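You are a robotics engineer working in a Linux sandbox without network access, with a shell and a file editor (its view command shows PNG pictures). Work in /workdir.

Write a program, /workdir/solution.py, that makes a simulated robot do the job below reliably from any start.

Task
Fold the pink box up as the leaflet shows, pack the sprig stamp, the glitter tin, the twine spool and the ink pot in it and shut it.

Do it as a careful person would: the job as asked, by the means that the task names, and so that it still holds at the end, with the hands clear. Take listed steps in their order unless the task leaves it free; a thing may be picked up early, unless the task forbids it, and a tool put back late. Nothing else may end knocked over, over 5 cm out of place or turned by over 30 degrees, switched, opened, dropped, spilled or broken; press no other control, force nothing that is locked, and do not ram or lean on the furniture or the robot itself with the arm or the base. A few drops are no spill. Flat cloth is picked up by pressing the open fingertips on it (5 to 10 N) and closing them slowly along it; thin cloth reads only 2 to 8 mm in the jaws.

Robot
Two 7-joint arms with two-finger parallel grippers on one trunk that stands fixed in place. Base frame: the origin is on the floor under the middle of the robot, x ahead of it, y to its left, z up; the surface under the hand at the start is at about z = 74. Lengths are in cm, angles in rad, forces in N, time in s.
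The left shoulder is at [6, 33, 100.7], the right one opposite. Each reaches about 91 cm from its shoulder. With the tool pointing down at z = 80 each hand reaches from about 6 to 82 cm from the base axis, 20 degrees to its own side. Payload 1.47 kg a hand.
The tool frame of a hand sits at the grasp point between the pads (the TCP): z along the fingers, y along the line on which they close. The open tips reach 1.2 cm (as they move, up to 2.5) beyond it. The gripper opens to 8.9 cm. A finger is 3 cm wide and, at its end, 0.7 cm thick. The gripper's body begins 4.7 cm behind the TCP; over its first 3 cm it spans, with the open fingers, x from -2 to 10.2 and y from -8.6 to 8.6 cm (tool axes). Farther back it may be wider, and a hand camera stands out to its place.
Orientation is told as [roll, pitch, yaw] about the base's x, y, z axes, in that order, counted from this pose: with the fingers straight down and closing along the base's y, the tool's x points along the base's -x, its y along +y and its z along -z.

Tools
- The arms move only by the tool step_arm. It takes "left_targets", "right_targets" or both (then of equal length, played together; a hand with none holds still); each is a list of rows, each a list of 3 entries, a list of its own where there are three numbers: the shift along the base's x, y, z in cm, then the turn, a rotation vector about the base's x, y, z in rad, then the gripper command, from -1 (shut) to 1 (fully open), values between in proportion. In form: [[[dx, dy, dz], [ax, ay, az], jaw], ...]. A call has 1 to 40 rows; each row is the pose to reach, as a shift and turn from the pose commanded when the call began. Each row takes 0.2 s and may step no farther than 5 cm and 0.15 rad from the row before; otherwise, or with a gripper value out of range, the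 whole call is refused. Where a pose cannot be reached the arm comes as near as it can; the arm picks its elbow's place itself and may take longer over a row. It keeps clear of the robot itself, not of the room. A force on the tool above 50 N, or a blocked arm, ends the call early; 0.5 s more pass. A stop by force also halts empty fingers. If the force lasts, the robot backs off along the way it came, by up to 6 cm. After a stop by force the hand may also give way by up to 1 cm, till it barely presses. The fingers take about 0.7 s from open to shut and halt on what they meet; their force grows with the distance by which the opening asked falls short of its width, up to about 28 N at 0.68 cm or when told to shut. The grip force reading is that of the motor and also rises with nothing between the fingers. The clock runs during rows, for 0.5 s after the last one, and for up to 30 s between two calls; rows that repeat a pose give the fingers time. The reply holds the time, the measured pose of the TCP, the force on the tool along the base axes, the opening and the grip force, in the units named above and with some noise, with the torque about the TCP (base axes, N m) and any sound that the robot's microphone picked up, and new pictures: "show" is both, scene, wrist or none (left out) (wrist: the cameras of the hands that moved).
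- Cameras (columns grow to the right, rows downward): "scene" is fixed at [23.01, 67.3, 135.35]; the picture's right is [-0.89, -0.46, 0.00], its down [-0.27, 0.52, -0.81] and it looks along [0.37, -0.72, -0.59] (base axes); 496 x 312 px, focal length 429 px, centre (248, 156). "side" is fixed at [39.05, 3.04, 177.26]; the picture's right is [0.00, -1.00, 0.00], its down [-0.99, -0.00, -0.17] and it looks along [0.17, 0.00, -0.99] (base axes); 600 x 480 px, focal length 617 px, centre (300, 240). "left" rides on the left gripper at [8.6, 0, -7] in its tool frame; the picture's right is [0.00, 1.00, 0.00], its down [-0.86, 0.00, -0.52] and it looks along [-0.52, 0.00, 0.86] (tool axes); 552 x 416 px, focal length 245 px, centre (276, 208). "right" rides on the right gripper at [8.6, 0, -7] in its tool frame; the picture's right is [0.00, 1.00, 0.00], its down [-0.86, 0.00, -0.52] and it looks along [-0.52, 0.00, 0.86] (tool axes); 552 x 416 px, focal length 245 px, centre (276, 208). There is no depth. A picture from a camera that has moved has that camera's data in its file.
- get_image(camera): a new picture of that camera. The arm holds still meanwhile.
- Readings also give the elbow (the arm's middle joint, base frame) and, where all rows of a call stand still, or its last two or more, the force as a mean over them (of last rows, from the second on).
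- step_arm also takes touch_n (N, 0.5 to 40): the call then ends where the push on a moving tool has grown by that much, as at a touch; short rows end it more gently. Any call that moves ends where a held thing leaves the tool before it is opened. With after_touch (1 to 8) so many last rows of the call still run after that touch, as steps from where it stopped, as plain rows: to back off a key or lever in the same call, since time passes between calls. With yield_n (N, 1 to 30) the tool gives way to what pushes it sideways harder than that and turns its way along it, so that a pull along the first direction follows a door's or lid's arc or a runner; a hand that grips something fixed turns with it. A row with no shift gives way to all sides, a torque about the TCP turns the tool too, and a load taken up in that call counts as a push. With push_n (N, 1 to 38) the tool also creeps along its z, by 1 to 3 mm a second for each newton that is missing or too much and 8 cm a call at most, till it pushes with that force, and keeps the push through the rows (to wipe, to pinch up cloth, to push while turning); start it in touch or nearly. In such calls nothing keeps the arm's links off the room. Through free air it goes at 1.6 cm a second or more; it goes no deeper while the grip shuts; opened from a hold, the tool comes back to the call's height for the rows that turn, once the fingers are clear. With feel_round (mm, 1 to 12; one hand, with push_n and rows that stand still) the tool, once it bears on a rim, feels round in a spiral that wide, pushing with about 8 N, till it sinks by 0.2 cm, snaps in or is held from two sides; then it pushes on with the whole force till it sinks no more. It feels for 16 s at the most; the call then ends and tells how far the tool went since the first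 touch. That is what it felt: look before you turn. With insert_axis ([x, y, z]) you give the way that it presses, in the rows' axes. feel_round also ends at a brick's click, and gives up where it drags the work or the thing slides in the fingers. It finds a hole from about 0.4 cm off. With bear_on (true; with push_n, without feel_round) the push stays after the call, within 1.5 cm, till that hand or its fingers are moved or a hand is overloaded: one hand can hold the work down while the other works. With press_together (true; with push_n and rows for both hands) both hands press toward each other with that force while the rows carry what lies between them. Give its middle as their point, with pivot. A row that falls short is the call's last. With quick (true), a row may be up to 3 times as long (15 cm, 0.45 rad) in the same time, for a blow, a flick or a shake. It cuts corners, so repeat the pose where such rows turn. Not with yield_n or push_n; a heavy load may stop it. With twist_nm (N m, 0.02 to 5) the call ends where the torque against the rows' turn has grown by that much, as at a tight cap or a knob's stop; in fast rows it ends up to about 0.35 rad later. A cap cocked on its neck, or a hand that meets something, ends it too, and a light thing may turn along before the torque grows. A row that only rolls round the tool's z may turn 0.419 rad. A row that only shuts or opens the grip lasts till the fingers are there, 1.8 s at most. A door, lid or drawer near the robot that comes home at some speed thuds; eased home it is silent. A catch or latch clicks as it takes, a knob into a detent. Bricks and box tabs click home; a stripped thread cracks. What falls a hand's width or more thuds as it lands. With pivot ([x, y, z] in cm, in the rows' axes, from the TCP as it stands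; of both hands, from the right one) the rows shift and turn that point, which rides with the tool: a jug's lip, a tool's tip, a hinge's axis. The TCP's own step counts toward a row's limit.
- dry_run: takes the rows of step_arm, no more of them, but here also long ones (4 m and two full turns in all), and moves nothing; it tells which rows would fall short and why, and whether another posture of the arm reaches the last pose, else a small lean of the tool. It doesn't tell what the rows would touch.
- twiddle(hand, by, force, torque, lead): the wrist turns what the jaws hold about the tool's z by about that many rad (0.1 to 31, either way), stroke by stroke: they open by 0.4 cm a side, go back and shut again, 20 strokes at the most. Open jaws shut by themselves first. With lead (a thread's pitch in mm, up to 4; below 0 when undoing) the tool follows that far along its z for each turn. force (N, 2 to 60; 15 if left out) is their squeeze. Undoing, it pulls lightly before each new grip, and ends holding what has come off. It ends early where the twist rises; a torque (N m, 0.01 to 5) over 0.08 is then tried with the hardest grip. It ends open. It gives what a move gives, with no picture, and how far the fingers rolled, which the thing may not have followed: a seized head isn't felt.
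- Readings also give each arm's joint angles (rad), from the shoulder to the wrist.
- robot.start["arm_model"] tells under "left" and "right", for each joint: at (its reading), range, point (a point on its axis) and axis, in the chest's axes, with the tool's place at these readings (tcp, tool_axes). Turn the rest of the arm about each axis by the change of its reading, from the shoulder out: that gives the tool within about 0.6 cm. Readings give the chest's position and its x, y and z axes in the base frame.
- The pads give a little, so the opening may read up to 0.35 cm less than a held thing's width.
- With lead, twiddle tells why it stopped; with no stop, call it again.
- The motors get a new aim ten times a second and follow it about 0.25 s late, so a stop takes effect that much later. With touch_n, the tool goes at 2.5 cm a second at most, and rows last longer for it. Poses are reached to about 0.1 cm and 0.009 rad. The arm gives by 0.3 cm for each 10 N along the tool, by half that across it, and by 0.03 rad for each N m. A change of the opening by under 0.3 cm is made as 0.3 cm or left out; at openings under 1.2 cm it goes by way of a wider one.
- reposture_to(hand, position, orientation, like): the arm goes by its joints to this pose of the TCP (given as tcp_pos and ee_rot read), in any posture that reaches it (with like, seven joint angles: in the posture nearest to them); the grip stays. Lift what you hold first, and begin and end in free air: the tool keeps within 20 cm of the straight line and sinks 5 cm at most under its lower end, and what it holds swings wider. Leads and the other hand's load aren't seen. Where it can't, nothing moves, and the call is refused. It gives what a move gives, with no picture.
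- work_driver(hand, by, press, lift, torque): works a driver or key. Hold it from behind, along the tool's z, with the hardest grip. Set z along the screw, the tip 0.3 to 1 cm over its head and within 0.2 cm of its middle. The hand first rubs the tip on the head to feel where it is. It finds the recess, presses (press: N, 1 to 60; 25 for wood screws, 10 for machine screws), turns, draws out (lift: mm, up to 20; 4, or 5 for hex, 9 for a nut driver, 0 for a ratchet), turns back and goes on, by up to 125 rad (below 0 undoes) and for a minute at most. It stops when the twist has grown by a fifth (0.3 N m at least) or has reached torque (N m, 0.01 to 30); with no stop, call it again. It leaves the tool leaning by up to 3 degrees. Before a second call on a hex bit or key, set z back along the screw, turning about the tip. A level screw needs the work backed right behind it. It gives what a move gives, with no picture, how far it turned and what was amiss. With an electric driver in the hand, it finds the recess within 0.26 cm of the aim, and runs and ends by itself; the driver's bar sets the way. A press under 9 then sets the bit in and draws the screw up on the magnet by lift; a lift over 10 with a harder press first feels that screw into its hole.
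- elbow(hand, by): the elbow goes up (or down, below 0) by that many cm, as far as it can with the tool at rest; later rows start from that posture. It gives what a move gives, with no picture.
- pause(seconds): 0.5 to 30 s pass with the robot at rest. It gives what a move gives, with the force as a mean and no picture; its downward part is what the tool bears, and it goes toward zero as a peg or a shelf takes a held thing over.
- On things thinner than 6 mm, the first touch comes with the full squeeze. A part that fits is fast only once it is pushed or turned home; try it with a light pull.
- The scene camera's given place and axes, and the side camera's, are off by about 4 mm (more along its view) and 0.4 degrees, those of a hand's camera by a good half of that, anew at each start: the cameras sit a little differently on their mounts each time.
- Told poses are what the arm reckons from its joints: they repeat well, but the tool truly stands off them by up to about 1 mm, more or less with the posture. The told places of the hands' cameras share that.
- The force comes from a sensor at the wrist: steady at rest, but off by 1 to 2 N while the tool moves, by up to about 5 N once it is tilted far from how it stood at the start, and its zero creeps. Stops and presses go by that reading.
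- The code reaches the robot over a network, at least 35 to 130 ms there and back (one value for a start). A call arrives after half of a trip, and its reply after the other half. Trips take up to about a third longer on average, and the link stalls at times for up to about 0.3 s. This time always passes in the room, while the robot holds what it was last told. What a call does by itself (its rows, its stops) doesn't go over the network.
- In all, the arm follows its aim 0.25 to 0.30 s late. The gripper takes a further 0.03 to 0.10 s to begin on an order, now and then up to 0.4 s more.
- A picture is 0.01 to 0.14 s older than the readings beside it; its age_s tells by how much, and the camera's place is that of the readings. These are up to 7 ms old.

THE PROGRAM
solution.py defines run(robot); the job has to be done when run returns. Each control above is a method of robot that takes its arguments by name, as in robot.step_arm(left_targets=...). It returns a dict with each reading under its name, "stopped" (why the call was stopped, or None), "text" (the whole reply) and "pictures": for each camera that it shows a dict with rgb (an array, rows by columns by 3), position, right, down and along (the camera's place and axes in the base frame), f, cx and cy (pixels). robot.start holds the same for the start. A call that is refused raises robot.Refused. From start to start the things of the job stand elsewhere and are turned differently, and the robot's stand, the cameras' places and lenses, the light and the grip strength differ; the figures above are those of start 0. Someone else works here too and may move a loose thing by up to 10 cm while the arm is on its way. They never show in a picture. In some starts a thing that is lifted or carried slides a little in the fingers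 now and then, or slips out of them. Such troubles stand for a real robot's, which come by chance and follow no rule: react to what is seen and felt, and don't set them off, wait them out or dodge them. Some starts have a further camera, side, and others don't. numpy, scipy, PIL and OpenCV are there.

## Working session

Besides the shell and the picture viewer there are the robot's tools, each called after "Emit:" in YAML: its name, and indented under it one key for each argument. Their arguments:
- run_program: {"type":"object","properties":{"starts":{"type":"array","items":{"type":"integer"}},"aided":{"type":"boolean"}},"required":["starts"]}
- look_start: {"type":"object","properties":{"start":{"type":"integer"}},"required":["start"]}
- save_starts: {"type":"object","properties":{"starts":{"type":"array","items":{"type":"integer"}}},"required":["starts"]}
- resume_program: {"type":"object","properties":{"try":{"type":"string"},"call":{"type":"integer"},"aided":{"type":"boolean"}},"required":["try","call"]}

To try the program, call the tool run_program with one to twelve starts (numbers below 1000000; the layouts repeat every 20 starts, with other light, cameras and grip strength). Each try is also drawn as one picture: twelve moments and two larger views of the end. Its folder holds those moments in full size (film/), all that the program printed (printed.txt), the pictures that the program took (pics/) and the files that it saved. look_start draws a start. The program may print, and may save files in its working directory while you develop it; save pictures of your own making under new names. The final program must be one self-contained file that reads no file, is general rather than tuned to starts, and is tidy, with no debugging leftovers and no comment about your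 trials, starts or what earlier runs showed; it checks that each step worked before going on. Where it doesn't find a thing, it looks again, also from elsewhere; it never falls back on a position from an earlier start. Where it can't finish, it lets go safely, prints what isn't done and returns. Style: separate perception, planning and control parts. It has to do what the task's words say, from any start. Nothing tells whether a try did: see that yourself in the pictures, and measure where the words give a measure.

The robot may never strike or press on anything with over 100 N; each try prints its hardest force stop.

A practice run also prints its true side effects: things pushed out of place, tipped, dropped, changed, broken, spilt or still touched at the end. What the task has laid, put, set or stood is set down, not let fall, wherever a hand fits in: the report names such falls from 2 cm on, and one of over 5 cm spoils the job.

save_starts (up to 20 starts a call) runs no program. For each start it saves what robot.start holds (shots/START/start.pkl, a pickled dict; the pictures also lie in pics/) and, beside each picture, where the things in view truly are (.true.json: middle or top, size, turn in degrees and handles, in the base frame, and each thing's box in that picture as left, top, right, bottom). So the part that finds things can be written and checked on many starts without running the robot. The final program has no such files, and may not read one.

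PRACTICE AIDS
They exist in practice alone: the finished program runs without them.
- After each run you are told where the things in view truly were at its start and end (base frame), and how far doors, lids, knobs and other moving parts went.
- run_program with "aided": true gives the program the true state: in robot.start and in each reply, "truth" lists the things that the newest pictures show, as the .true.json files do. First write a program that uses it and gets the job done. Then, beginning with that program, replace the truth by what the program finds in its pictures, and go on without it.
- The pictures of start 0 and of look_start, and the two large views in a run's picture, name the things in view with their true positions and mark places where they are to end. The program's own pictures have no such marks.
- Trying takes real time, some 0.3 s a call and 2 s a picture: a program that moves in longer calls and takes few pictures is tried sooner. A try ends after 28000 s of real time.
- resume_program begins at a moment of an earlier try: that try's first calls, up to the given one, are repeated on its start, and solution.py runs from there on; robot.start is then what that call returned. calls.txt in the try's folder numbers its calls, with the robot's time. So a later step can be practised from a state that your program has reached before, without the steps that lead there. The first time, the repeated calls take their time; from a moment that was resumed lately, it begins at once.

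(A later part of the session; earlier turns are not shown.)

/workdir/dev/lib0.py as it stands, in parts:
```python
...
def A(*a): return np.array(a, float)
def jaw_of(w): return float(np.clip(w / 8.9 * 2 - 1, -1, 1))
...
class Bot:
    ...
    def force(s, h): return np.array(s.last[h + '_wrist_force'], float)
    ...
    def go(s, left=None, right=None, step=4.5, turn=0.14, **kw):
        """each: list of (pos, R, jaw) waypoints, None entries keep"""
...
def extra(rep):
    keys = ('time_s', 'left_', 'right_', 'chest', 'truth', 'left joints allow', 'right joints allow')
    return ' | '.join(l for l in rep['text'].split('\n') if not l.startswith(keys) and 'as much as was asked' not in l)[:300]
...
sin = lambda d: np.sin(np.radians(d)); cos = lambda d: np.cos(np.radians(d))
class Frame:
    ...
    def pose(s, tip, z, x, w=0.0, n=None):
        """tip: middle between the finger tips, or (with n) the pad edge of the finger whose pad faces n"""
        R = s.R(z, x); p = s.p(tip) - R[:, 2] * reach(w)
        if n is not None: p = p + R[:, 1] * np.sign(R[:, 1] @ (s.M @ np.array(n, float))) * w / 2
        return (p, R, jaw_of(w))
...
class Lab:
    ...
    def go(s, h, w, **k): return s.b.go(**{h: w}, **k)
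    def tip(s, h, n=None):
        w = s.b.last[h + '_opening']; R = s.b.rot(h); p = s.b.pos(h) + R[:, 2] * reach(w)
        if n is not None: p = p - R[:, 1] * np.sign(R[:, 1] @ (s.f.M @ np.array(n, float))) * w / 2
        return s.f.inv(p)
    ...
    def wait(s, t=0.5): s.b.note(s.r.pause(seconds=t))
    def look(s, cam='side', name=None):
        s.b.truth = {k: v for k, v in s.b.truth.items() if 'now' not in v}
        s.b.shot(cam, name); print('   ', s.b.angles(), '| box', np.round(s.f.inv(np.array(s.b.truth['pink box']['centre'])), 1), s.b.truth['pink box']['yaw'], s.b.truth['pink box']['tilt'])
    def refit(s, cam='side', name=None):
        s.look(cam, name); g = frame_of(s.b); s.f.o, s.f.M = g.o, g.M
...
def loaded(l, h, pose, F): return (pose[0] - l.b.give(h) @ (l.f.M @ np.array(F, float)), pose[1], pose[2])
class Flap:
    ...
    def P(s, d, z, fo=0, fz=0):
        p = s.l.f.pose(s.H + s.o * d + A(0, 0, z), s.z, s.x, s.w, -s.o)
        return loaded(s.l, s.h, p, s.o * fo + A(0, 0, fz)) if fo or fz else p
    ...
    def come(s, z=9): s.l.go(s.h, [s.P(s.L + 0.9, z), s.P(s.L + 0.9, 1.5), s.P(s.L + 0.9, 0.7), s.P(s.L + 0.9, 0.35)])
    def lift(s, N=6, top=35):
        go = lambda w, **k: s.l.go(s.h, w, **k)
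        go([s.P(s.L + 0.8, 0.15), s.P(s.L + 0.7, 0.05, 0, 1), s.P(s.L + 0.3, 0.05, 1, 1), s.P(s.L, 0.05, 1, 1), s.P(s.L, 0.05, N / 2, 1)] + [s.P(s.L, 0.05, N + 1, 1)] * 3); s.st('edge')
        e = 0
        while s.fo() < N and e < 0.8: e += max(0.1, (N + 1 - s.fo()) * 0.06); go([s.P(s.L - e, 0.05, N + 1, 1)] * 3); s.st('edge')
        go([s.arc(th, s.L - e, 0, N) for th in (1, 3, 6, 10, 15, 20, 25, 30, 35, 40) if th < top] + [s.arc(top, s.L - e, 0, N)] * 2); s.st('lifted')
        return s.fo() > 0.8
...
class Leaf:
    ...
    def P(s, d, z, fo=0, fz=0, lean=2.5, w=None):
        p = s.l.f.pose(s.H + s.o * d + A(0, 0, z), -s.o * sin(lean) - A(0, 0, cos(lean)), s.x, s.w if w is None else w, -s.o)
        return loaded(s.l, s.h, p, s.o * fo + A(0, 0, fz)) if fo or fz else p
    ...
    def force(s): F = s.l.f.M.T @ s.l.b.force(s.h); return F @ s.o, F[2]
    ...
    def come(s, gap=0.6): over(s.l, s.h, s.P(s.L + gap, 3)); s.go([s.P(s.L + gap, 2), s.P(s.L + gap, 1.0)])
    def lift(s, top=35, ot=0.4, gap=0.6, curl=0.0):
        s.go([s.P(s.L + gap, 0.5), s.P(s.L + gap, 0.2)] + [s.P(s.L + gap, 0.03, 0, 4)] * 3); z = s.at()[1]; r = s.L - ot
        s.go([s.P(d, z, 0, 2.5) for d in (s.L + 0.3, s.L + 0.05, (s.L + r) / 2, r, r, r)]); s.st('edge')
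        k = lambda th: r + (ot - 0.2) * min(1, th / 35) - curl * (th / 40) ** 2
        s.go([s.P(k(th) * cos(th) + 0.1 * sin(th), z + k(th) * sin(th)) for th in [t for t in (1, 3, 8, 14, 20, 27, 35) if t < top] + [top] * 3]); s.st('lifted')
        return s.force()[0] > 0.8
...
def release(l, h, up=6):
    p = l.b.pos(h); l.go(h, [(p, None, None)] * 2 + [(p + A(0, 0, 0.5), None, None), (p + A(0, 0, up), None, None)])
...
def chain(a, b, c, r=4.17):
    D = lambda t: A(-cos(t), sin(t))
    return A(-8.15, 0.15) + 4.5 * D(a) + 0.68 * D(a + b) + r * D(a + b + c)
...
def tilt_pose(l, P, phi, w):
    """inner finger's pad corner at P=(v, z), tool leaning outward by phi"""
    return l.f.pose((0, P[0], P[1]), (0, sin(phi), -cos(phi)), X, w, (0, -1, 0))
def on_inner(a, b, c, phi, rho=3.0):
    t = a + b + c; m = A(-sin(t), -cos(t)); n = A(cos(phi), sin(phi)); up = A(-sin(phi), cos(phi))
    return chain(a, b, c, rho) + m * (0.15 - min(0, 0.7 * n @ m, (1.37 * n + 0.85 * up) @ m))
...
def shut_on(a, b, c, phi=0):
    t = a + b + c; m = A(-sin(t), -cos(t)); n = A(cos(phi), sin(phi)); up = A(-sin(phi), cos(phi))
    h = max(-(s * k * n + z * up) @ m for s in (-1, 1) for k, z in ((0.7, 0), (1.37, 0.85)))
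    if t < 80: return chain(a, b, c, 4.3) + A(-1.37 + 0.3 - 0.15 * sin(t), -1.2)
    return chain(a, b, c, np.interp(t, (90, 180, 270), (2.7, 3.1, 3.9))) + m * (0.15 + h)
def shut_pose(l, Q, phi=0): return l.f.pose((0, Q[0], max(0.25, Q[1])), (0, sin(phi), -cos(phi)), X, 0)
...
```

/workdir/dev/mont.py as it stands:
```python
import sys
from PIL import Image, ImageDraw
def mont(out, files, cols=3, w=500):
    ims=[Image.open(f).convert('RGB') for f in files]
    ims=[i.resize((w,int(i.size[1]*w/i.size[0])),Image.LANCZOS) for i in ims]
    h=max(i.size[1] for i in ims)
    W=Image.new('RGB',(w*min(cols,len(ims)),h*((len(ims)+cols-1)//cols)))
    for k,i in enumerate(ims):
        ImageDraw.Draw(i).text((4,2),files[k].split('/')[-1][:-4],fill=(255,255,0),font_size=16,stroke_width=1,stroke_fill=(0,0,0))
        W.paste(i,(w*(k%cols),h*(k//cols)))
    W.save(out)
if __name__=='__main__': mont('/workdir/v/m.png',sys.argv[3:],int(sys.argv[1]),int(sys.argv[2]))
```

```bash
cd /workdir; cat >> dev/lib0.py <<'E'
def front_up(l):
    F = l.F; s = Leaf(l, F, (0, -8.15), (0, -1), 9.5, X)
    s.come(); l.refit(F)
    s.lift(40, 0.4, 0.6, 0.7); l.wait(1)
    s.go([s.P(10.3, 5), s.P(10.3, 1), s.P(10.3, 0.4)])
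    def way(a):
        b, c = 0.8 * a, 0.6 * a; t = a + b + c
        e = chain(a, b, c, 4.3) - A(0, 1.0) if t <= 90 else chain(a, b, c, 3.3)
        return s.P(-8.15 - e[0] + 0.15 * sin(t) - 0.3 * max(0, 1 - t / 90), max(0.3, e[1]))
    s.go([way(a) for a in (0, 3, 6, 10, 14, 18, 22, 26, 30, 35, 40, 40, 40)]); s.st('way'); l.wait(4)
    s.go([way(a) for a in (30, 22)] + [s.P(10.3, 4.5), s.P(11.5, 9)]); l.look(F)
def front_roll3(l):
    F, L, b, f = l.F, l.L, l.b, l.f
    l.go(F, [shut_pose(l, (-20.5, 9), 15)] * 4 + [shut_pose(l, (-20.5, 2.5), 15)])
    def st(t): print(t, 'Q', l.tip(F), 'f', np.round(f.M.T @ b.force(F), 1), 'L', np.round(f.M.T @ b.force(L), 1), extra(b.last))
    ph = lambda t: np.interp(t, (0, 60, 150, 200, 240), (15, 15, 15, 12, 0))
    def W(*s):
        t = sum(s)
        Q = chain(*s, 4.3) + A(-1.37 - 0.15 * sin(t) + 2 * sin(15), -2.0) if t < 70 else shut_on(*s, ph(t))
        return shut_pose(l, Q, ph(t))
    for seg in (((22, 4, 1), (28, 6, 2), (35, 9, 5), (42, 12, 8), (58, 15, 10), (65, 15, 10)), ((75, 16, 10), (85, 16, 10), (91, 18, 11), (91, 30, 12), (91, 42, 12)),
                ((91, 54, 12), (91, 66, 13), (91, 78, 13), (91, 90, 14)), ((91, 91, 25), (91, 91, 36), (91, 91, 48)), ((91, 91, 58), (91, 91, 68)), ((91, 91, 74), (91, 91, 78)), ((91, 91, 82),), ((91, 91, 86),), ((91, 91, 90),), ((91, 91, 94),), ((91, 91, 98),)):
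        l.go(F, [W(*s) for s in list(seg) + list(seg[-1:]) * 2]); st(str(seg[-1])); l.look(F, 'b%d' % sum(seg[-1]))
        if 'click' in extra(b.last): break
    l.go(F, [W(91, 91, 80), shut_pose(l, (-4, 2)), shut_pose(l, (-4, 8), 10), shut_pose(l, (-10, 10), 10)]); l.look(F)
    release(l, L, 8); l.look(F, 'end')
E
cat > dev/e15.py <<'E'
def run(robot):
    l = Lab(robot)
    front_up(l); front_roll3(l)
E
cat dev/lib0.py dev/e15.py > solution.py
```

```text
(no output)
```

Emit:
resume_program:
  try: "022_start1"
  call: 93
  aided: true

```text
start 1: the program ran to its end; ended at 269 s after 40 calls; force stops 0; side effects: none; picture: runs/033_start1/film.png
truly, at the start (base frame, cm): pink box middle [50.2, 6.5, 74.1], turned 174.0 degrees; sprig stamp middle [46.7, -33.4, 75.1], turned 28.0 degrees; pink box inside top [50.2, 6.4, 74.3], turned 174.0 degrees; glitter tin middle [70.8, 35.1, 75.0], turned -50.0 degrees; twine spool middle [65.7, -11.8, 75.0], turned -30.0 degrees; ink pot middle [83.6, 27.0, 75.0], turned -155.0 degrees; pink box left lid wing middle [57.9, -15.0, 74.1], turned to 0.0 degrees (shut 90.0, open 0.0); pink box lid flap middle [47.1, -23.1, 74.1], turned to 0.0 degrees (shut 90.0, open 0.0); pink box lid middle [48.1, -13.7, 74.1], turned to 0.0 degrees (shut 90.0, open 0.0); pink box right front ear middle [40.5, 18.3, 74.1], turned to -0.0 degrees (shut 90.0, open 0.0); pink box inner wall middle [51.9, 22.0, 74.1], turned to 0.0 degrees (shut 90.0, open 0.0); pink box left back ear middle [60.0, -4.9, 74.1], turned to 0.0 degrees (shut 90.0, open 0.0); pink box wall top middle [51.6, 19.5, 74.1], turned to -0.0 degrees (shut 90.0, open 0.0); pink box front wall middle [51.3, 16.9, 74.1], turned to -0.0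 degrees (shut 90.0, open 0.0); pink box back wall middle [49.1, -3.8, 74.1], turned to -0.0 degrees (shut 90.0, open 0.0); pink box right lid wing middle [38.2, -12.9, 74.1], turned to 0.0 degrees (shut 90.0, open 0.0)
truly, at the end (base frame, cm): pink box middle [50.3, 6.1, 74.2], turned 175.0 degrees; sprig stamp middle [46.7, -33.4, 75.1], turned 28.0 degrees; pink box inside top [50.3, 6.0, 74.3], turned 175.0 degrees; glitter tin middle [70.8, 35.1, 75.0], turned -50.0 degrees; twine spool middle [65.7, -11.8, 75.0], turned -30.0 degrees; ink pot middle [83.6, 27.0, 75.0], turned -155.0 degrees; pink box inner wall middle [51.2, 15.2, 79.6], turned to 46.6 degrees (shut 90.0, open 0.0); pink box wall top middle [51.3, 17.1, 78.0], turned to 46.8 degrees (shut 90.0, open 0.0); pink box right back ear middle [41.7, -1.3, 77.4], turned to 81.0 degrees (shut 90.0, open 0.0); pink box front wall middle [51.2, 15.7, 75.9], turned to 50.4 degrees (shut 90.0, open 0.0); pink box back wall middle [49.4, -4.3, 74.2], turned to 0.0 degrees (shut 90.0, open 0.0); pink box left back ear middle [57.5, -2.7, 77.4], turned to 83.1 degrees (shut 90.0, open 0.0); pink box right front ear middle [43.5, 14.6, 77.6], turned to 89.6 degrees (shut 90.0, open 0.0); pink box left front ear middle [58.7, 13.2, 77.6], turned to 89.6 degrees (shut 90.0, open 0.0); pink box right side middle [40.4, 7.0, 76.0], turned to 54.3 degrees (shut 90.0, open 0.0); pink box lid middle [48.5, -14.1, 74.2], turned to -0.0 degrees (shut 90.0, open 0.0)
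truly, parts that move: pink box left lid wing turns from 90 (shut) to 0 (open) degrees: 0 at the start, 0 to 0 on the way, 0 at the end; pink box lid flap turns from 90 (shut) to 0 (open) degrees: 0 at the start, 0 to 0 on the way, 0 at the end; pink box lid turns from 90 (shut) to 0 (open) degrees: 0 at the start, 0 to 0 on the way, -0 at the end; pink box right front ear turns from 90 (shut) to 0 (open) degrees: -0 at the start, -0 to 92.4 on the way, 89.6 at the end; pink box inner wall turns from 90 (shut) to 0 (open) degrees: 0 at the start, -0.9 to 82.5 on the way, 46.6 at the end; pink box left back ear turns from 90 (shut) to 0 (open) degrees: 0 at the start, 0 to 90.9 on the way, 83.1 at the end; pink box wall top turns from 90 (shut) to 0 (open) degrees: -0 at the start, -0 to 82.7 on the way, 46.8 at the end; pink box front wall turns from 90 (shut) to 0 (open) degrees: -0 at the start, -0 to 90.7 on the way, 50.4 at the end
42, 12) Q [ 0.17 -5.54  7.28] f [ 0.1 -3.7  1.7] L [-3.1  0.4 22.7] 
    inner_wall=12 wall_top=38 Rback_ear=92 Lback_ear=91 front_wall=91 Rfront_ear=92 Lfront_ear=91 Rside=92 Lside=92 | box [0.2 0.2 0.1] 174.0 0
(91, 90, 14) Q [ 0.27 -4.15  4.57] f [ 0.4 -2.4  5.4] L [-3.1  0.1 23. ] 
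    inner_wall=31 wall_top=70 front_wall=90 Rback_ear=92 Lback_ear=91 Lfront_ear=91 Rfront_ear=92 Lside=92 Rside=92 | box [0.2 0.2 0.1] 174.0 0
(91, 91, 48) Q [ 0.19 -4.32  2.78] f [0.5 1.2 5.1] L [-3.   0.2 23. ] 
    inner_wall=57 wall_top=75 front_wall=90 Rback_ear=92 Lback_ear=91 Rfront_ear=91 Lfront_ear=91 Rside=92 Lside=92 | box [0.2 0.2 0.1] 174.0 0
(91, 91, 68) Q [ 0.22 -4.7   1.96] f [0.9 2.1 4.8] L [-2.8  0.2 23. ] 
    inner_wall=71 wall_top=79 front_wall=90 Rback_ear=92 Rfront_ear=91 Lfront_ear=91 Lback_ear=91 Rside=92 Lside=92 | box [0.2 0.2 0.1] 174.0 0
(91, 91, 78) Q [ 0.17 -5.03  1.43] f [0.8 2.4 3.9] L [-2.7  0.1 23. ] 
    inner_wall=80 wall_top=81 front_wall=90 Rback_ear=92 Rfront_ear=91 Lfront_ear=91 Lback_ear=91 Rside=92 Lside=92 | box [0.2 0.1 0.1] 174.0 0
(91, 91, 82) Q [ 0.18 -5.16  1.32] f [0.2 3.5 4. ] L [-2.6 -0.1 22.7] 
    inner_wall=82 wall_top=82 front_wall=90 Rback_ear=92 Rfront_ear=91 Lfront_ear=91 Lback_ear=91 Rside=92 Lside=92 | box [0.2 0.1 0.1] 174.0 0
(91, 91, 86) Q [ 0.2  -5.17  1.26] f [-0.2  4.6  5.9] L [-2.3 -0.1 22.6] 
    inner_wall=82 wall_top=82 front_wall=89 Rback_ear=92 Rfront_ear=91 Lfront_ear=91 Lback_ear=90 Rside=92 Lside=92 | box [0.2 0.1 0.1] 174.0 0
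(91, 91, 90) Q [ 0.19 -5.19  1.23] f [0.6 6.3 7.6] L [-2.4 -0.4 22.5] 
    inner_wall=82 wall_top=82 front_wall=89 Rback_ear=92 Rfront_ear=91 Lfront_ear=91 Lback_ear=90 Rside=92 Lside=92 | box [0.2 0.1 0.1] 174.0 0
(91, 91, 94) Q [ 0.2  -5.23  1.22] f [0.9 8.4 7.4] L [-2.3 -0.5 22.5] 
    inner_wall=82 wall_top=82 front_wall=89 Rback_ear=92 Rfront_ear=91 Lfront_ear=91 Lback_ear=90 Rside=92 Lside=92 | box [0.2 0.1 0.1] 174.0 0
(91, 91, 98) Q [ 0.16 -5.38  1.22] f [ 0.4 10.1  9. ] L [-2.2 -1.3 21.8] 
    inner_wall=82 wall_top=83 front_wall=88 Rback_ear=91 Rfront_ear=90 Lfront_ear=90 Lback_ear=89 Rside=92 Lside=92 | box [ 0.2 -0.   0.1] 175.0 0
    Rback_ear=91 inner_wall=48 Lback_ear=89 wall_top=48 front_wall=51 Rside=92 Rfront_ear=90 Lfront_ear=90 Lside=92 | box [ 0.2 -0.   0.1] 175.0 0
  short right [48.51 -2.11 84.94] [48.8  -1.57 86.44] 
    inner_wall=47 wall_top=47 Rback_ear=81 front_wall=50 Lback_ear=83 Rfront_ear=90 Lfront_ear=90 Rside=54 | box [ 0.2 -0.   0.2] 175.0 0
```

```bash
cd /workdir; cut -c1-230 runs/033_start1/printed.txt | sed 's/[RL]\(back\|front\)_ear=[0-9]* //g' | head -16
```

```text
    Rside=92 Lside=92 | box [ 0.1 -0.   0.1] 174.0 0
edge d 9.44 z 0.04 fo 4.3 fz 2.5 other [-4.   0.3 24.2] 
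lifted d 7.11 z 5.67 fo 7.1 fz 2.8 other [-3.9  0.6 24.4] 
way d 3.53 z 7.01 fo 2.7 fz 1.5 other [-3.5  0.9 24.2] 
    inner_wall=1 wall_top=5 front_wall=29 Rside=92 Lside=92 | box [0.1 0.1 0.1] 174.0 0
(65, 15, 10) Q [  0.06 -11.53   7.64] f [ 1.  -2.  -0.4] L [-3.2  1.9 23.7] 
    inner_wall=5 back_wall=1 wall_top=9 front_wall=67 Rside=92 Lside=92 | box [0.1 0.1 0.3] 174.0 1
(91, 42, 12) Q [ 0.17 -5.54  7.28] f [ 0.1 -3.7  1.7] L [-3.1  0.4 22.7] 
    inner_wall=12 wall_top=38 front_wall=91 Rside=92 Lside=92 | box [0.2 0.2 0.1] 174.0 0
(91, 90, 14) Q [ 0.27 -4.15  4.57] f [ 0.4 -2.4  5.4] L [-3.1  0.1 23. ] 
    inner_wall=31 wall_top=70 front_wall=90 Lside=92 Rside=92 | box [0.2 0.2 0.1] 174.0 0
(91, 91, 48) Q [ 0.19 -4.32  2.78] f [0.5 1.2 5.1] L [-3.   0.2 23. ] 
    inner_wall=57 wall_top=75 front_wall=90 Rside=92 Lside=92 | box [0.2 0.2 0.1] 174.0 0
(91, 91, 68) Q [ 0.22 -4.7   1.96] f [0.9 2.1 4.8] L [-2.8  0.2 23. ] 
    inner_wall=71 wall_top=79 front_wall=90 Rside=92 Lside=92 | box [0.2 0.2 0.1] 174.0 0
(91, 91, 78) Q [ 0.17 -5.03  1.43] f [0.8 2.4 3.9] L [-2.7  0.1 23. ] 
```

```bash
cd /workdir; cut -c1-120 runs/033_start1/calls.txt | tail -32; python3 dev/mont.py 3 552 runs/033_start1/{b230,b260,b280}.png
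```

```text
102 231.3 s step_arm
103 234.6 s step_arm
104 239.3 s pause
105 241.8 s step_arm
106 242.0 s get_image
107 244.1 s step_arm
108 246.4 s step_arm
109 246.6 s get_image
110 248.8 s step_arm
111 249.0 s get_image
112 251.0 s step_arm
113 251.2 s get_image
114 253.0 s step_arm
115 253.2 s get_image
116 254.8 s step_arm
117 254.9 s get_image
118 256.6 s step_arm
119 256.8 s get_image
120 258.2 s step_arm
121 258.3 s get_image
122 259.8 s step_arm
123 259.9 s get_image
124 261.3 s step_arm
125 261.5 s get_image
126 262.9 s step_arm
127 263.1 s get_image
128 264.5 s step_arm
129 264.7 s get_image
130 266.9 s step_arm
131 267.0 s get_image
132 268.8 s step_arm
133 268.9 s get_image
```

View /workdir/v/m.png

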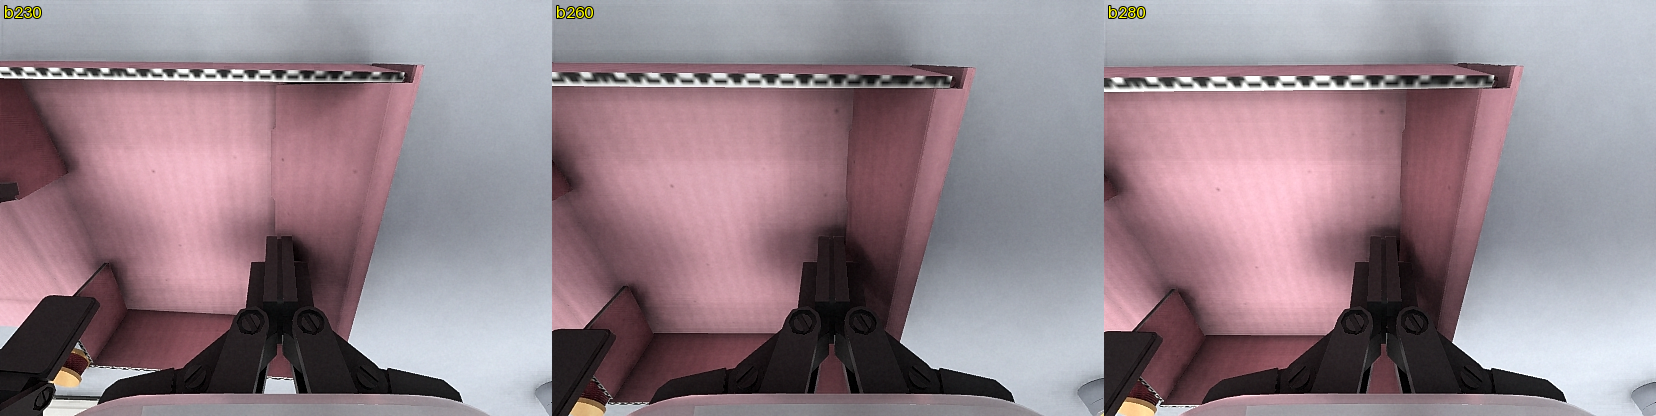

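```bash
cd /workdir; cat > dev/e16.py <<'E'
def run(robot):
    l = Lab(robot); b, f, F, L, go = l.b, l.f, l.F, l.L, l.go
    def st(t): print(t, 'Q', l.tip(F), 'f', np.round(f.M.T @ b.force(F), 1), 'L', np.round(f.M.T @ b.force(L), 1), extra(b.last))
    st('start')
    for v, z in ((-5.3, 1.55), (-5.55, 1.65), (-5.8, 1.75), (-6.05, 1.8), (-6.3, 1.8), (-6.6, 1.8), (-6.9, 1.8)):
        go(F, [shut_pose(l, (v, z))] * 3); st((v, z)); l.look(F, 'b%d' % (-10 * v))
        if 'click' in extra(b.last): break
    go(F, [shut_pose(l, (-5.5, 1.8)), shut_pose(l, (-4, 2)), shut_pose(l, (-4, 8), 10), shut_pose(l, (-10, 10), 10)]); l.look(F)
    release(l, L, 8); l.look(F, 'end')
E
cat dev/lib0.py dev/e16.py > solution.py
```

```text
(no output)
```

Emit:
resume_program:
  try: "033_start1"
  call: 118
  aided: true

```text
start 1: the program ran to its end; ended at 272 s after 18 calls; force stops 0; side effects: none; picture: runs/034_start1/film.png
truly, at the start (base frame, cm): pink box middle [50.2, 6.5, 74.1], turned 174.0 degrees; sprig stamp middle [46.7, -33.4, 75.1], turned 28.0 degrees; pink box inside top [50.2, 6.4, 74.3], turned 174.0 degrees; glitter tin middle [70.8, 35.1, 75.0], turned -50.0 degrees; twine spool middle [65.7, -11.8, 75.0], turned -30.0 degrees; ink pot middle [83.6, 27.0, 75.0], turned -155.0 degrees; pink box left lid wing middle [57.9, -15.0, 74.1], turned to 0.0 degrees (shut 90.0, open 0.0); pink box lid flap middle [47.1, -23.1, 74.1], turned to 0.0 degrees (shut 90.0, open 0.0); pink box lid middle [48.1, -13.7, 74.1], turned to 0.0 degrees (shut 90.0, open 0.0); pink box right front ear middle [40.5, 18.3, 74.1], turned to -0.0 degrees (shut 90.0, open 0.0); pink box inner wall middle [51.9, 22.0, 74.1], turned to 0.0 degrees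 (shut 90.0, open 0.0); pink box left back ear middle [60.0, -4.9, 74.1], turned to 0.0 degrees (shut 90.0, open 0.0); pink box wall top middle [51.6, 19.5, 74.1], turned to -0.0 degrees (shut 90.0, open 0.0); pink box front wall middle [51.3, 16.9, 74.1], turned to -0.0 degrees (shut 90.0, open 0.0); pink box back wall middle [49.1, -3.8, 74.1], turned to -0.0 degrees (shut 90.0, open 0.0); pink box right lid wing middle [38.2, -12.9, 74.1], turned to 0.0 degrees (shut 90.0, open 0.0)
truly, at the end (base frame, cm): pink box middle [50.5, 7.1, 74.2], turned 177.0 degrees; sprig stamp middle [46.7, -33.4, 75.1], turned 28.0 degrees; pink box inside top [50.5, 6.9, 74.3], turned 177.0 degrees; glitter tin middle [70.8, 35.1, 75.0], turned -50.0 degrees; twine spool middle [65.7, -11.8, 75.0], turned -30.0 degrees; ink pot middle [83.6, 27.0, 75.0], turned -155.0 degrees; pink box inner wall middle [50.9, 16.3, 79.6], turned to 48.2 degrees (shut 90.0, open 0.0); pink box wall top middle [51.0, 18.1, 78.0], turned to 45.7 degrees (shut 90.0, open 0.0); pink box right back ear middle [42.1, -1.1, 77.4], turned to 72.6 degrees (shut 90.0, open 0.0); pink box front wall middle [50.9, 16.7, 75.9], turned to 50.2 degrees (shut 90.0, open 0.0); pink box back wall middle [50.0, -3.3, 74.2], turned to -0.1 degrees (shut 90.0, open 0.0); pink box left front ear middle [58.5, 14.6, 77.6], turned to 89.7 degrees (shut 90.0, open 0.0); pink box right front ear middle [43.2, 15.3, 77.6], turned to 89.6 degrees (shut 90.0, open 0.0); pink box left back ear middle [58.0, -1.6, 77.4], turned to 77.5 degrees (shut 90.0, open 0.0); pink box right side middle [40.5, 7.6, 76.0], turned to 54.5 degrees (shut 90.0, open 0.0); pink box lid middle [49.5, -13.2, 74.1], turned to 0.1 degrees (shut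 90.0, open 0.0)
truly, parts that move: pink box left lid wing turns from 90 (shut) to 0 (open) degrees: 0 at the start, 0 to 0 on the way, 0 at the end; pink box lid flap turns from 90 (shut) to 0 (open) degrees: 0 at the start, 0 to 0 on the way, 0 at the end; pink box lid turns from 90 (shut) to 0 (open) degrees: 0 at the start, 0 to 0.1 on the way, 0.1 at the end; pink box right front ear turns from 90 (shut) to 0 (open) degrees: -0 at the start, -0 to 92.4 on the way, 89.6 at the end; pink box inner wall turns from 90 (shut) to 0 (open) degrees: 0 at the start, -0.9 to 85.3 on the way, 48.2 at the end; pink box left back ear turns from 90 (shut) to 0 (open) degrees: 0 at the start, 0 to 90.9 on the way, 77.5 at the end; pink box wall top turns from 90 (shut) to 0 (open) degrees: -0 at the start, -0 to 81.6 on the way, 45.7 at the end; pink box front wall turns from 90 (shut) to 0 (open) degrees: -0 at the start, -0 to 90.7 on the way, 50.2 at the end
start Q [-0.04 -5.13  1.41] f [0.8 2.4 3.9] L [-2.7  0.1 23. ] 
(-5.3, 1.55) Q [-0.05 -5.31  1.37] f [1.3 3.8 0.5] L [-2.8 -0.  22.8] 
    inner_wall=83 wall_top=82 front_wall=90 Rback_ear=92 Rfront_ear=91 Lfront_ear=91 Lback_ear=91 Rside=92 Lside=92 | box [-0.  -0.   0.1] 174.0 0
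(-5.55, 1.65) Q [-0.23 -5.5   1.42] f [ 0.1  4.8 -0.9] L [-2.9 -0.2 22.6] 
    inner_wall=84 wall_top=82 front_wall=89 Rback_ear=91 Rfront_ear=91 Lfront_ear=91 Lback_ear=89 Rside=92 Lside=92 | box [-0.1 -0.1  0.1] 175.0 0
(-5.8, 1.75) Q [-0.3  -5.65  1.44] f [-0.4  5.6 -1.4] L [-2.9 -0.7 22.3] 
    inner_wall=84 wall_top=82 front_wall=88 Rback_ear=91 Rfront_ear=90 Lfront_ear=90 Lback_ear=88 Rside=92 Lside=92 | box [-0.1 -0.2  0.1] 175.0 0
(-6.05, 1.8) Q [-0.33 -5.76  1.46] f [-1.7  7.3 -1.2] L [-2.7 -1.5 21.8] 
    inner_wall=84 wall_top=81 front_wall=88 Rback_ear=90 Rfront_ear=90 Lfront_ear=90 Lback_ear=87 Rside=92 Lside=92 | box [-0.1 -0.3  0.2] 176.0 0
(-6.3, 1.8) Q [-0.36 -5.95  1.56] f [-1.3  7.7 -1.1] L [-2.  -2.8 21.2] 
    inner_wall=85 wall_top=81 front_wall=88 Rback_ear=89 Rfront_ear=90 Lfront_ear=90 Lback_ear=86 Rside=92 Lside=92 | box [-0.2 -0.5  0.2] 176.0 0
(-6.6, 1.8) Q [-0.28 -6.32  1.53] f [-1.3  7.1 -0.3] L [-1.8 -2.8 20.2] 
    inner_wall=85 wall_top=81 front_wall=88 Rback_ear=84 Rfront_ear=90 Lfront_ear=90 Lback_ear=83 Rside=92 Lside=92 | box [ 0.  -0.8  0.2] 177.0 0
(-6.9, 1.8) Q [-0.32 -6.61  1.62] f [-1.6  6.6  0. ] L [-2.3 -2.6 19.1] 
    inner_wall=85 wall_top=81 front_wall=88 Rback_ear=79 Rfront_ear=90 Lfront_ear=90 Lback_ear=82 Rside=92 Lside=91 | box [ 0.1 -1.2  0.2] 177.0 0
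    back_wall=2 Rback_ear=78 inner_wall=50 wall_top=47 Lback_ear=81 front_wall=51 Lfront_ear=90 Rfront_ear=90 Rside=92 | box [ 0.1 -1.2  0.4] 177.0 2
    inner_wall=48 wall_top=46 Rback_ear=73 front_wall=50 Lfront_ear=90 Rfront_ear=90 Lback_ear=78 Rside=54 | box [ 0.1 -1.2  0.2] 177.0 0
```

```bash
cd /workdir; cat >> dev/lib0.py <<'E'
def front_pinch(l):
    F, L, b, f = l.F, l.L, l.b, l.f
    def st(t):
        print(t, 'B', l.tip(F, (0, -1, 0)), 'w', b.last[F + '_opening'], 'f', np.round(f.M.T @ b.force(F), 1), 'grip', b.last[F + '_grasp_force'], 'L', np.round(f.M.T @ b.force(L), 1), extra(b.last))
    def push(a, w=6.2, rho=3.3):
        P = A(-8.15, 0.15) + rho * A(-cos(a), sin(a)) + 0.15 * A(-sin(a), -cos(a))
        return tilt_pose(l, P + w * A(cos(25), sin(25)), 25, w)
    def up(p, dz): return (p[0] + A(0, 0, dz), p[1], p[2])
    l.go(F, [up(push(35), 8)] * 3 + [push(35)] + [push(a) for a in (45, 55, 65, 75, 85, 90, 90, 90)]); st('pushed'); l.look(F, 'p')
    def down(bb, c):
        phi = min(25, 0.33 * max(0, 166 - bb - c)); P = on_inner(90, bb, c, phi, np.interp(bb + c, (100, 160), (3.1, 3.2)))
        return tilt_pose(l, P, phi, (P[0] + 8.3) / cos(phi))
    l.go(F, [push(90, w) for w in (5.6, 5.0, 4.4, 4.4)])
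    for seg in (((50, 50), (56, 56), (62, 62)), ((68, 68), (74, 74), (79, 79))):
        l.go(F, [down(*s) for s in seg + seg[-1:] * 3]); st(str(seg[-1])); l.look(F, 'c%d' % seg[-1][0])
    for w in (2.0, 1.6, 1.25, 0.6):
        l.go(F, [tilt_pose(l, (-8.3 + max(w, 1), 1.6), 0, max(w, 1))[:2] + (jaw_of(w),)] * 4); st(str(w)); l.look(F, 'd%d' % (10 * w))
        if 'click' in extra(b.last): break
    p = b.cmd[F]; l.go(F, [(None, None, jaw_of(3))] * 4 + [(p[0] + A(0, 0, 7), None, None)]); l.look(F, 'e')
E
cat > dev/e16.py <<'E'
def run(robot):
    l = Lab(robot); b, f, F, L, go = l.b, l.f, l.F, l.L, l.go
    l.refit(F); front_pinch(l)
    release(l, L, 8); l.look(F, 'end')
E
cat dev/lib0.py dev/e16.py > solution.py
```

```text
(no output)
```

Emit:
resume_program:
  try: "033_start1"
  call: 130
  aided: true

```text
start 1: the program ran to its end; ended at 289 s after 20 calls; force stops 0; side effects: none; picture: runs/035_start1/film.png
truly, at the start (base frame, cm): pink box middle [50.2, 6.5, 74.1], turned 174.0 degrees; sprig stamp middle [46.7, -33.4, 75.1], turned 28.0 degrees; pink box inside top [50.2, 6.4, 74.3], turned 174.0 degrees; glitter tin middle [70.8, 35.1, 75.0], turned -50.0 degrees; twine spool middle [65.7, -11.8, 75.0], turned -30.0 degrees; ink pot middle [83.6, 27.0, 75.0], turned -155.0 degrees; pink box left lid wing middle [57.9, -15.0, 74.1], turned to 0.0 degrees (shut 90.0, open 0.0); pink box lid flap middle [47.1, -23.1, 74.1], turned to 0.0 degrees (shut 90.0, open 0.0); pink box lid middle [48.1, -13.7, 74.1], turned to 0.0 degrees (shut 90.0, open 0.0); pink box right front ear middle [40.5, 18.3, 74.1], turned to -0.0 degrees (shut 90.0, open 0.0); pink box inner wall middle [51.9, 22.0, 74.1], turned to 0.0 degrees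 (shut 90.0, open 0.0); pink box left back ear middle [60.0, -4.9, 74.1], turned to 0.0 degrees (shut 90.0, open 0.0); pink box wall top middle [51.6, 19.5, 74.1], turned to -0.0 degrees (shut 90.0, open 0.0); pink box front wall middle [51.3, 16.9, 74.1], turned to -0.0 degrees (shut 90.0, open 0.0); pink box back wall middle [49.1, -3.8, 74.1], turned to -0.0 degrees (shut 90.0, open 0.0); pink box right lid wing middle [38.2, -12.9, 74.1], turned to 0.0 degrees (shut 90.0, open 0.0)
truly, at the end (base frame, cm): pink box middle [50.3, 6.0, 74.1], turned 175.0 degrees; sprig stamp middle [46.7, -33.4, 75.1], turned 28.0 degrees; pink box inside top [50.3, 5.8, 74.3], turned 175.0 degrees; glitter tin middle [70.8, 35.1, 75.0], turned -50.0 degrees; twine spool middle [65.7, -11.8, 75.0], turned -30.0 degrees; ink pot middle [83.6, 27.0, 75.0], turned -155.0 degrees; pink box wall top middle [51.1, 13.8, 78.8], turned to 71.6 degrees (shut 90.0, open 0.0); pink box inner wall middle [51.0, 13.4, 76.6], turned to 107.0 degrees (shut 90.0, open 0.0); pink box front wall middle [51.1, 14.1, 76.4], turned to 89.7 degrees (shut 90.0, open 0.0); pink box right front ear middle [45.2, 14.4, 76.5], turned to 89.6 degrees (shut 90.0, open 0.0); pink box left front ear middle [56.9, 13.3, 76.5], turned to 89.6 degrees (shut 90.0, open 0.0); pink box right back ear middle [43.5, -1.2, 76.5], turned to 90.4 degrees (shut 90.0, open 0.0); pink box left back ear middle [55.8, -2.4, 76.5], turned to 89.4 degrees (shut 90.0, open 0.0); pink box back wall middle [49.4, -4.4, 74.1], turned to -0.0 degrees (shut 90.0, open 0.0); pink box right side middle [41.7, 6.8, 76.4], turned to 88.3 degrees (shut 90.0, open 0.0); pink box left side middle [59.0, 5.2, 76.4], turned to 88.3 degrees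 (shut 90.0, open 0.0)
truly, parts that move: pink box left lid wing turns from 90 (shut) to 0 (open) degrees: 0 at the start, 0 to 0 on the way, 0 at the end; pink box lid flap turns from 90 (shut) to 0 (open) degrees: 0 at the start, 0 to 0 on the way, 0 at the end; pink box lid turns from 90 (shut) to 0 (open) degrees: 0 at the start, 0 to 0 on the way, -0 at the end; pink box right front ear turns from 90 (shut) to 0 (open) degrees: -0 at the start, -0 to 89.6 on the way, 89.6 at the end; pink box inner wall turns from 90 (shut) to 0 (open) degrees: 0 at the start, 0 to 108.7 on the way, 107 at the end; pink box left back ear turns from 90 (shut) to 0 (open) degrees: 0 at the start, 0 to 90.8 on the way, 89.4 at the end; pink box wall top turns from 90 (shut) to 0 (open) degrees: -0 at the start, -0 to 82.7 on the way, 71.6 at the end; pink box front wall turns from 90 (shut) to 0 (open) degrees: -0 at the start, -0 to 89.8 on the way, 89.7 at the end
    Rback_ear=91 inner_wall=48 Lback_ear=89 wall_top=48 front_wall=51 Rside=92 Rfront_ear=90 Lside=92 | box [-0.   0.   0.1] 175.0 0
pushed B [ 0.   -2.72  6.15] w 6.23 f [ 0.4 -3.3 -0.4] grip 1.3 L [-2.6 -0.1 22. ] 
    inner_wall=48 wall_top=48 front_wall=86 Rback_ear=92 Lback_ear=90 Rfront_ear=90 Rside=92 Lside=92 | box [0.1 0.1 0.2] 175.0 0
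(62, 62) B [ 0.01 -4.86  3.4 ] w 3.48 f [ 0.2 -1.8  2.2] grip 0.8 L [-2.3 -0.3 21.7] 
    wall_top=64 inner_wall=59 front_wall=88 Rback_ear=92 Rfront_ear=90 Lback_ear=90 Rside=92 Lside=92 | box [0.1 0.1 0.1] 175.0 0
(79, 79) B [ 0.12 -6.04  2.08] w 2.2 f [ 0.1 -2.   4.7] grip 2.4 L [-2.3 -0.3 21.7] 
    wall_top=73 inner_wall=83 front_wall=89 Rback_ear=92 Lback_ear=90 Rside=92 Lside=92 | box [0.1 0.1 0.1] 175.0 0
  stopped: stopped in row 4 (left hand): the held thing left the tool; the commanded pose is now the measured one
2.0 B [ 0.06 -6.24  1.79] w 2.03 f [ 0.4 -0.8  0.4] grip 2.6 L [ 0.2 -0.   4.9] stopped in row 4 (left hand): the held thing left the tool; the commanded pose is now the measured one
    wall_top=74 inner_wall=86 front_wall=89 Rback_ear=93 Rfront_ear=90 Lback_ear=91 Rside=89 Lside=88 | box [0.1 0.1 0.1] 175.0 0
1.6 B [ 0.06 -6.63  1.75] w 1.63 f [-0.5 -1.2  3.9] grip 2.1 L [-0.2 -0.2  5. ] 
    wall_top=77 inner_wall=90 front_wall=89 Rback_ear=93 Rfront_ear=90 Lback_ear=91 Rside=89 Lside=88 | box [0.1 0.1 0.1] 175.0 0
1.25 B [ 0.08 -6.71  1.73] w 1.56 f [0.3 2.  2.5] grip 8.0 L [ 0.3 -0.3  5.1] 
    wall_top=77 inner_wall=92 front_wall=89 Rback_ear=93 Rfront_ear=90 Lback_ear=91 Rside=89 Lside=88 | box [0.1 0.1 0.1] 175.0 0
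0.6 B [ 0.09 -7.16  1.76] w 1.04 f [-0.9  0.4  5.1] grip 15.0 L [ 0.1 -0.2  4.9] 
    wall_top=70 inner_wall=109 front_wall=90 Rback_ear=93 Rfront_ear=90 Lback_ear=91 Rside=89 Lside=88 | box [0.1 0.1 0.1] 175.0 0
    Rback_ear=93 wall_top=72 Lback_ear=91 inner_wall=107 front_wall=90 Rfront_ear=90 Rside=89 Lside=88 | box [0.1 0.1 0.1] 175.0 0
    wall_top=72 inner_wall=107 front_wall=90 Rfront_ear=90 Rback_ear=90 Lback_ear=89 Rside=88 Lside=88 | box [-0.   0.1  0.1] 175.0 0
```

```bash
cd /workdir; python3 dev/mont.py 3 552 runs/035_start1/{p,c79,d16,d6,e,end}.png; tail -8 runs/035_start1/calls.txt
```

```text
143 281.9 s step_arm
144 282.0 s get_image
145 283.7 s step_arm
146 283.8 s get_image
147 286.5 s step_arm
148 286.6 s get_image
149 288.6 s step_arm
150 288.8 s get_image
```

View /workdir/v/m.png

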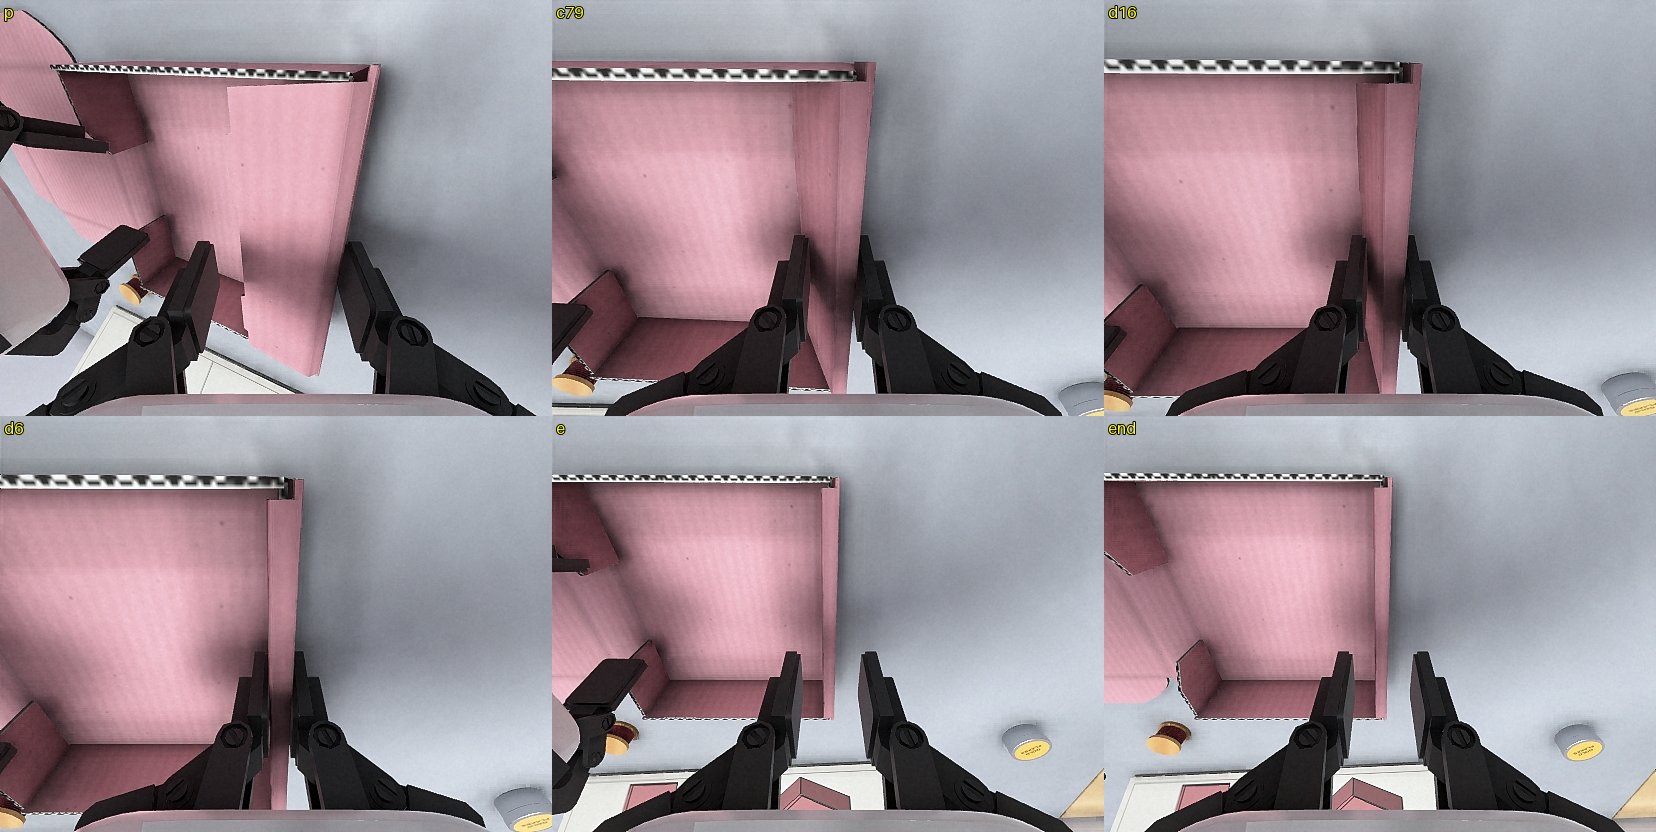

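```bash
cd /workdir
cat > dev/e16.py <<'E'
def run(robot):
    l = Lab(robot); b, f, F, L, go = l.b, l.f, l.F, l.L, l.go
    l.refit(F)
    go(L, f.pose((0, 25, 14), DN, (0, 1, 0), 8.89))
    P = lambda z, N=0: loaded(l, F, f.pose((0, -7.5, z), DN, X, 0), (0, 0, N))
    go(F, [P(9)] * 4 + [P(6), P(5.5), P(5.2)])
    for N in (3, 8, 14, 20, 28, 36):
        go(F, [P(4.9, N)] * 3); l.st(N, F); l.look(F)
    release(l, F, 5); l.look(F, 'end'); print(b.last['text'])
E
cat dev/lib0.py dev/e16.py > solution.py
```

```text
(no output)
```

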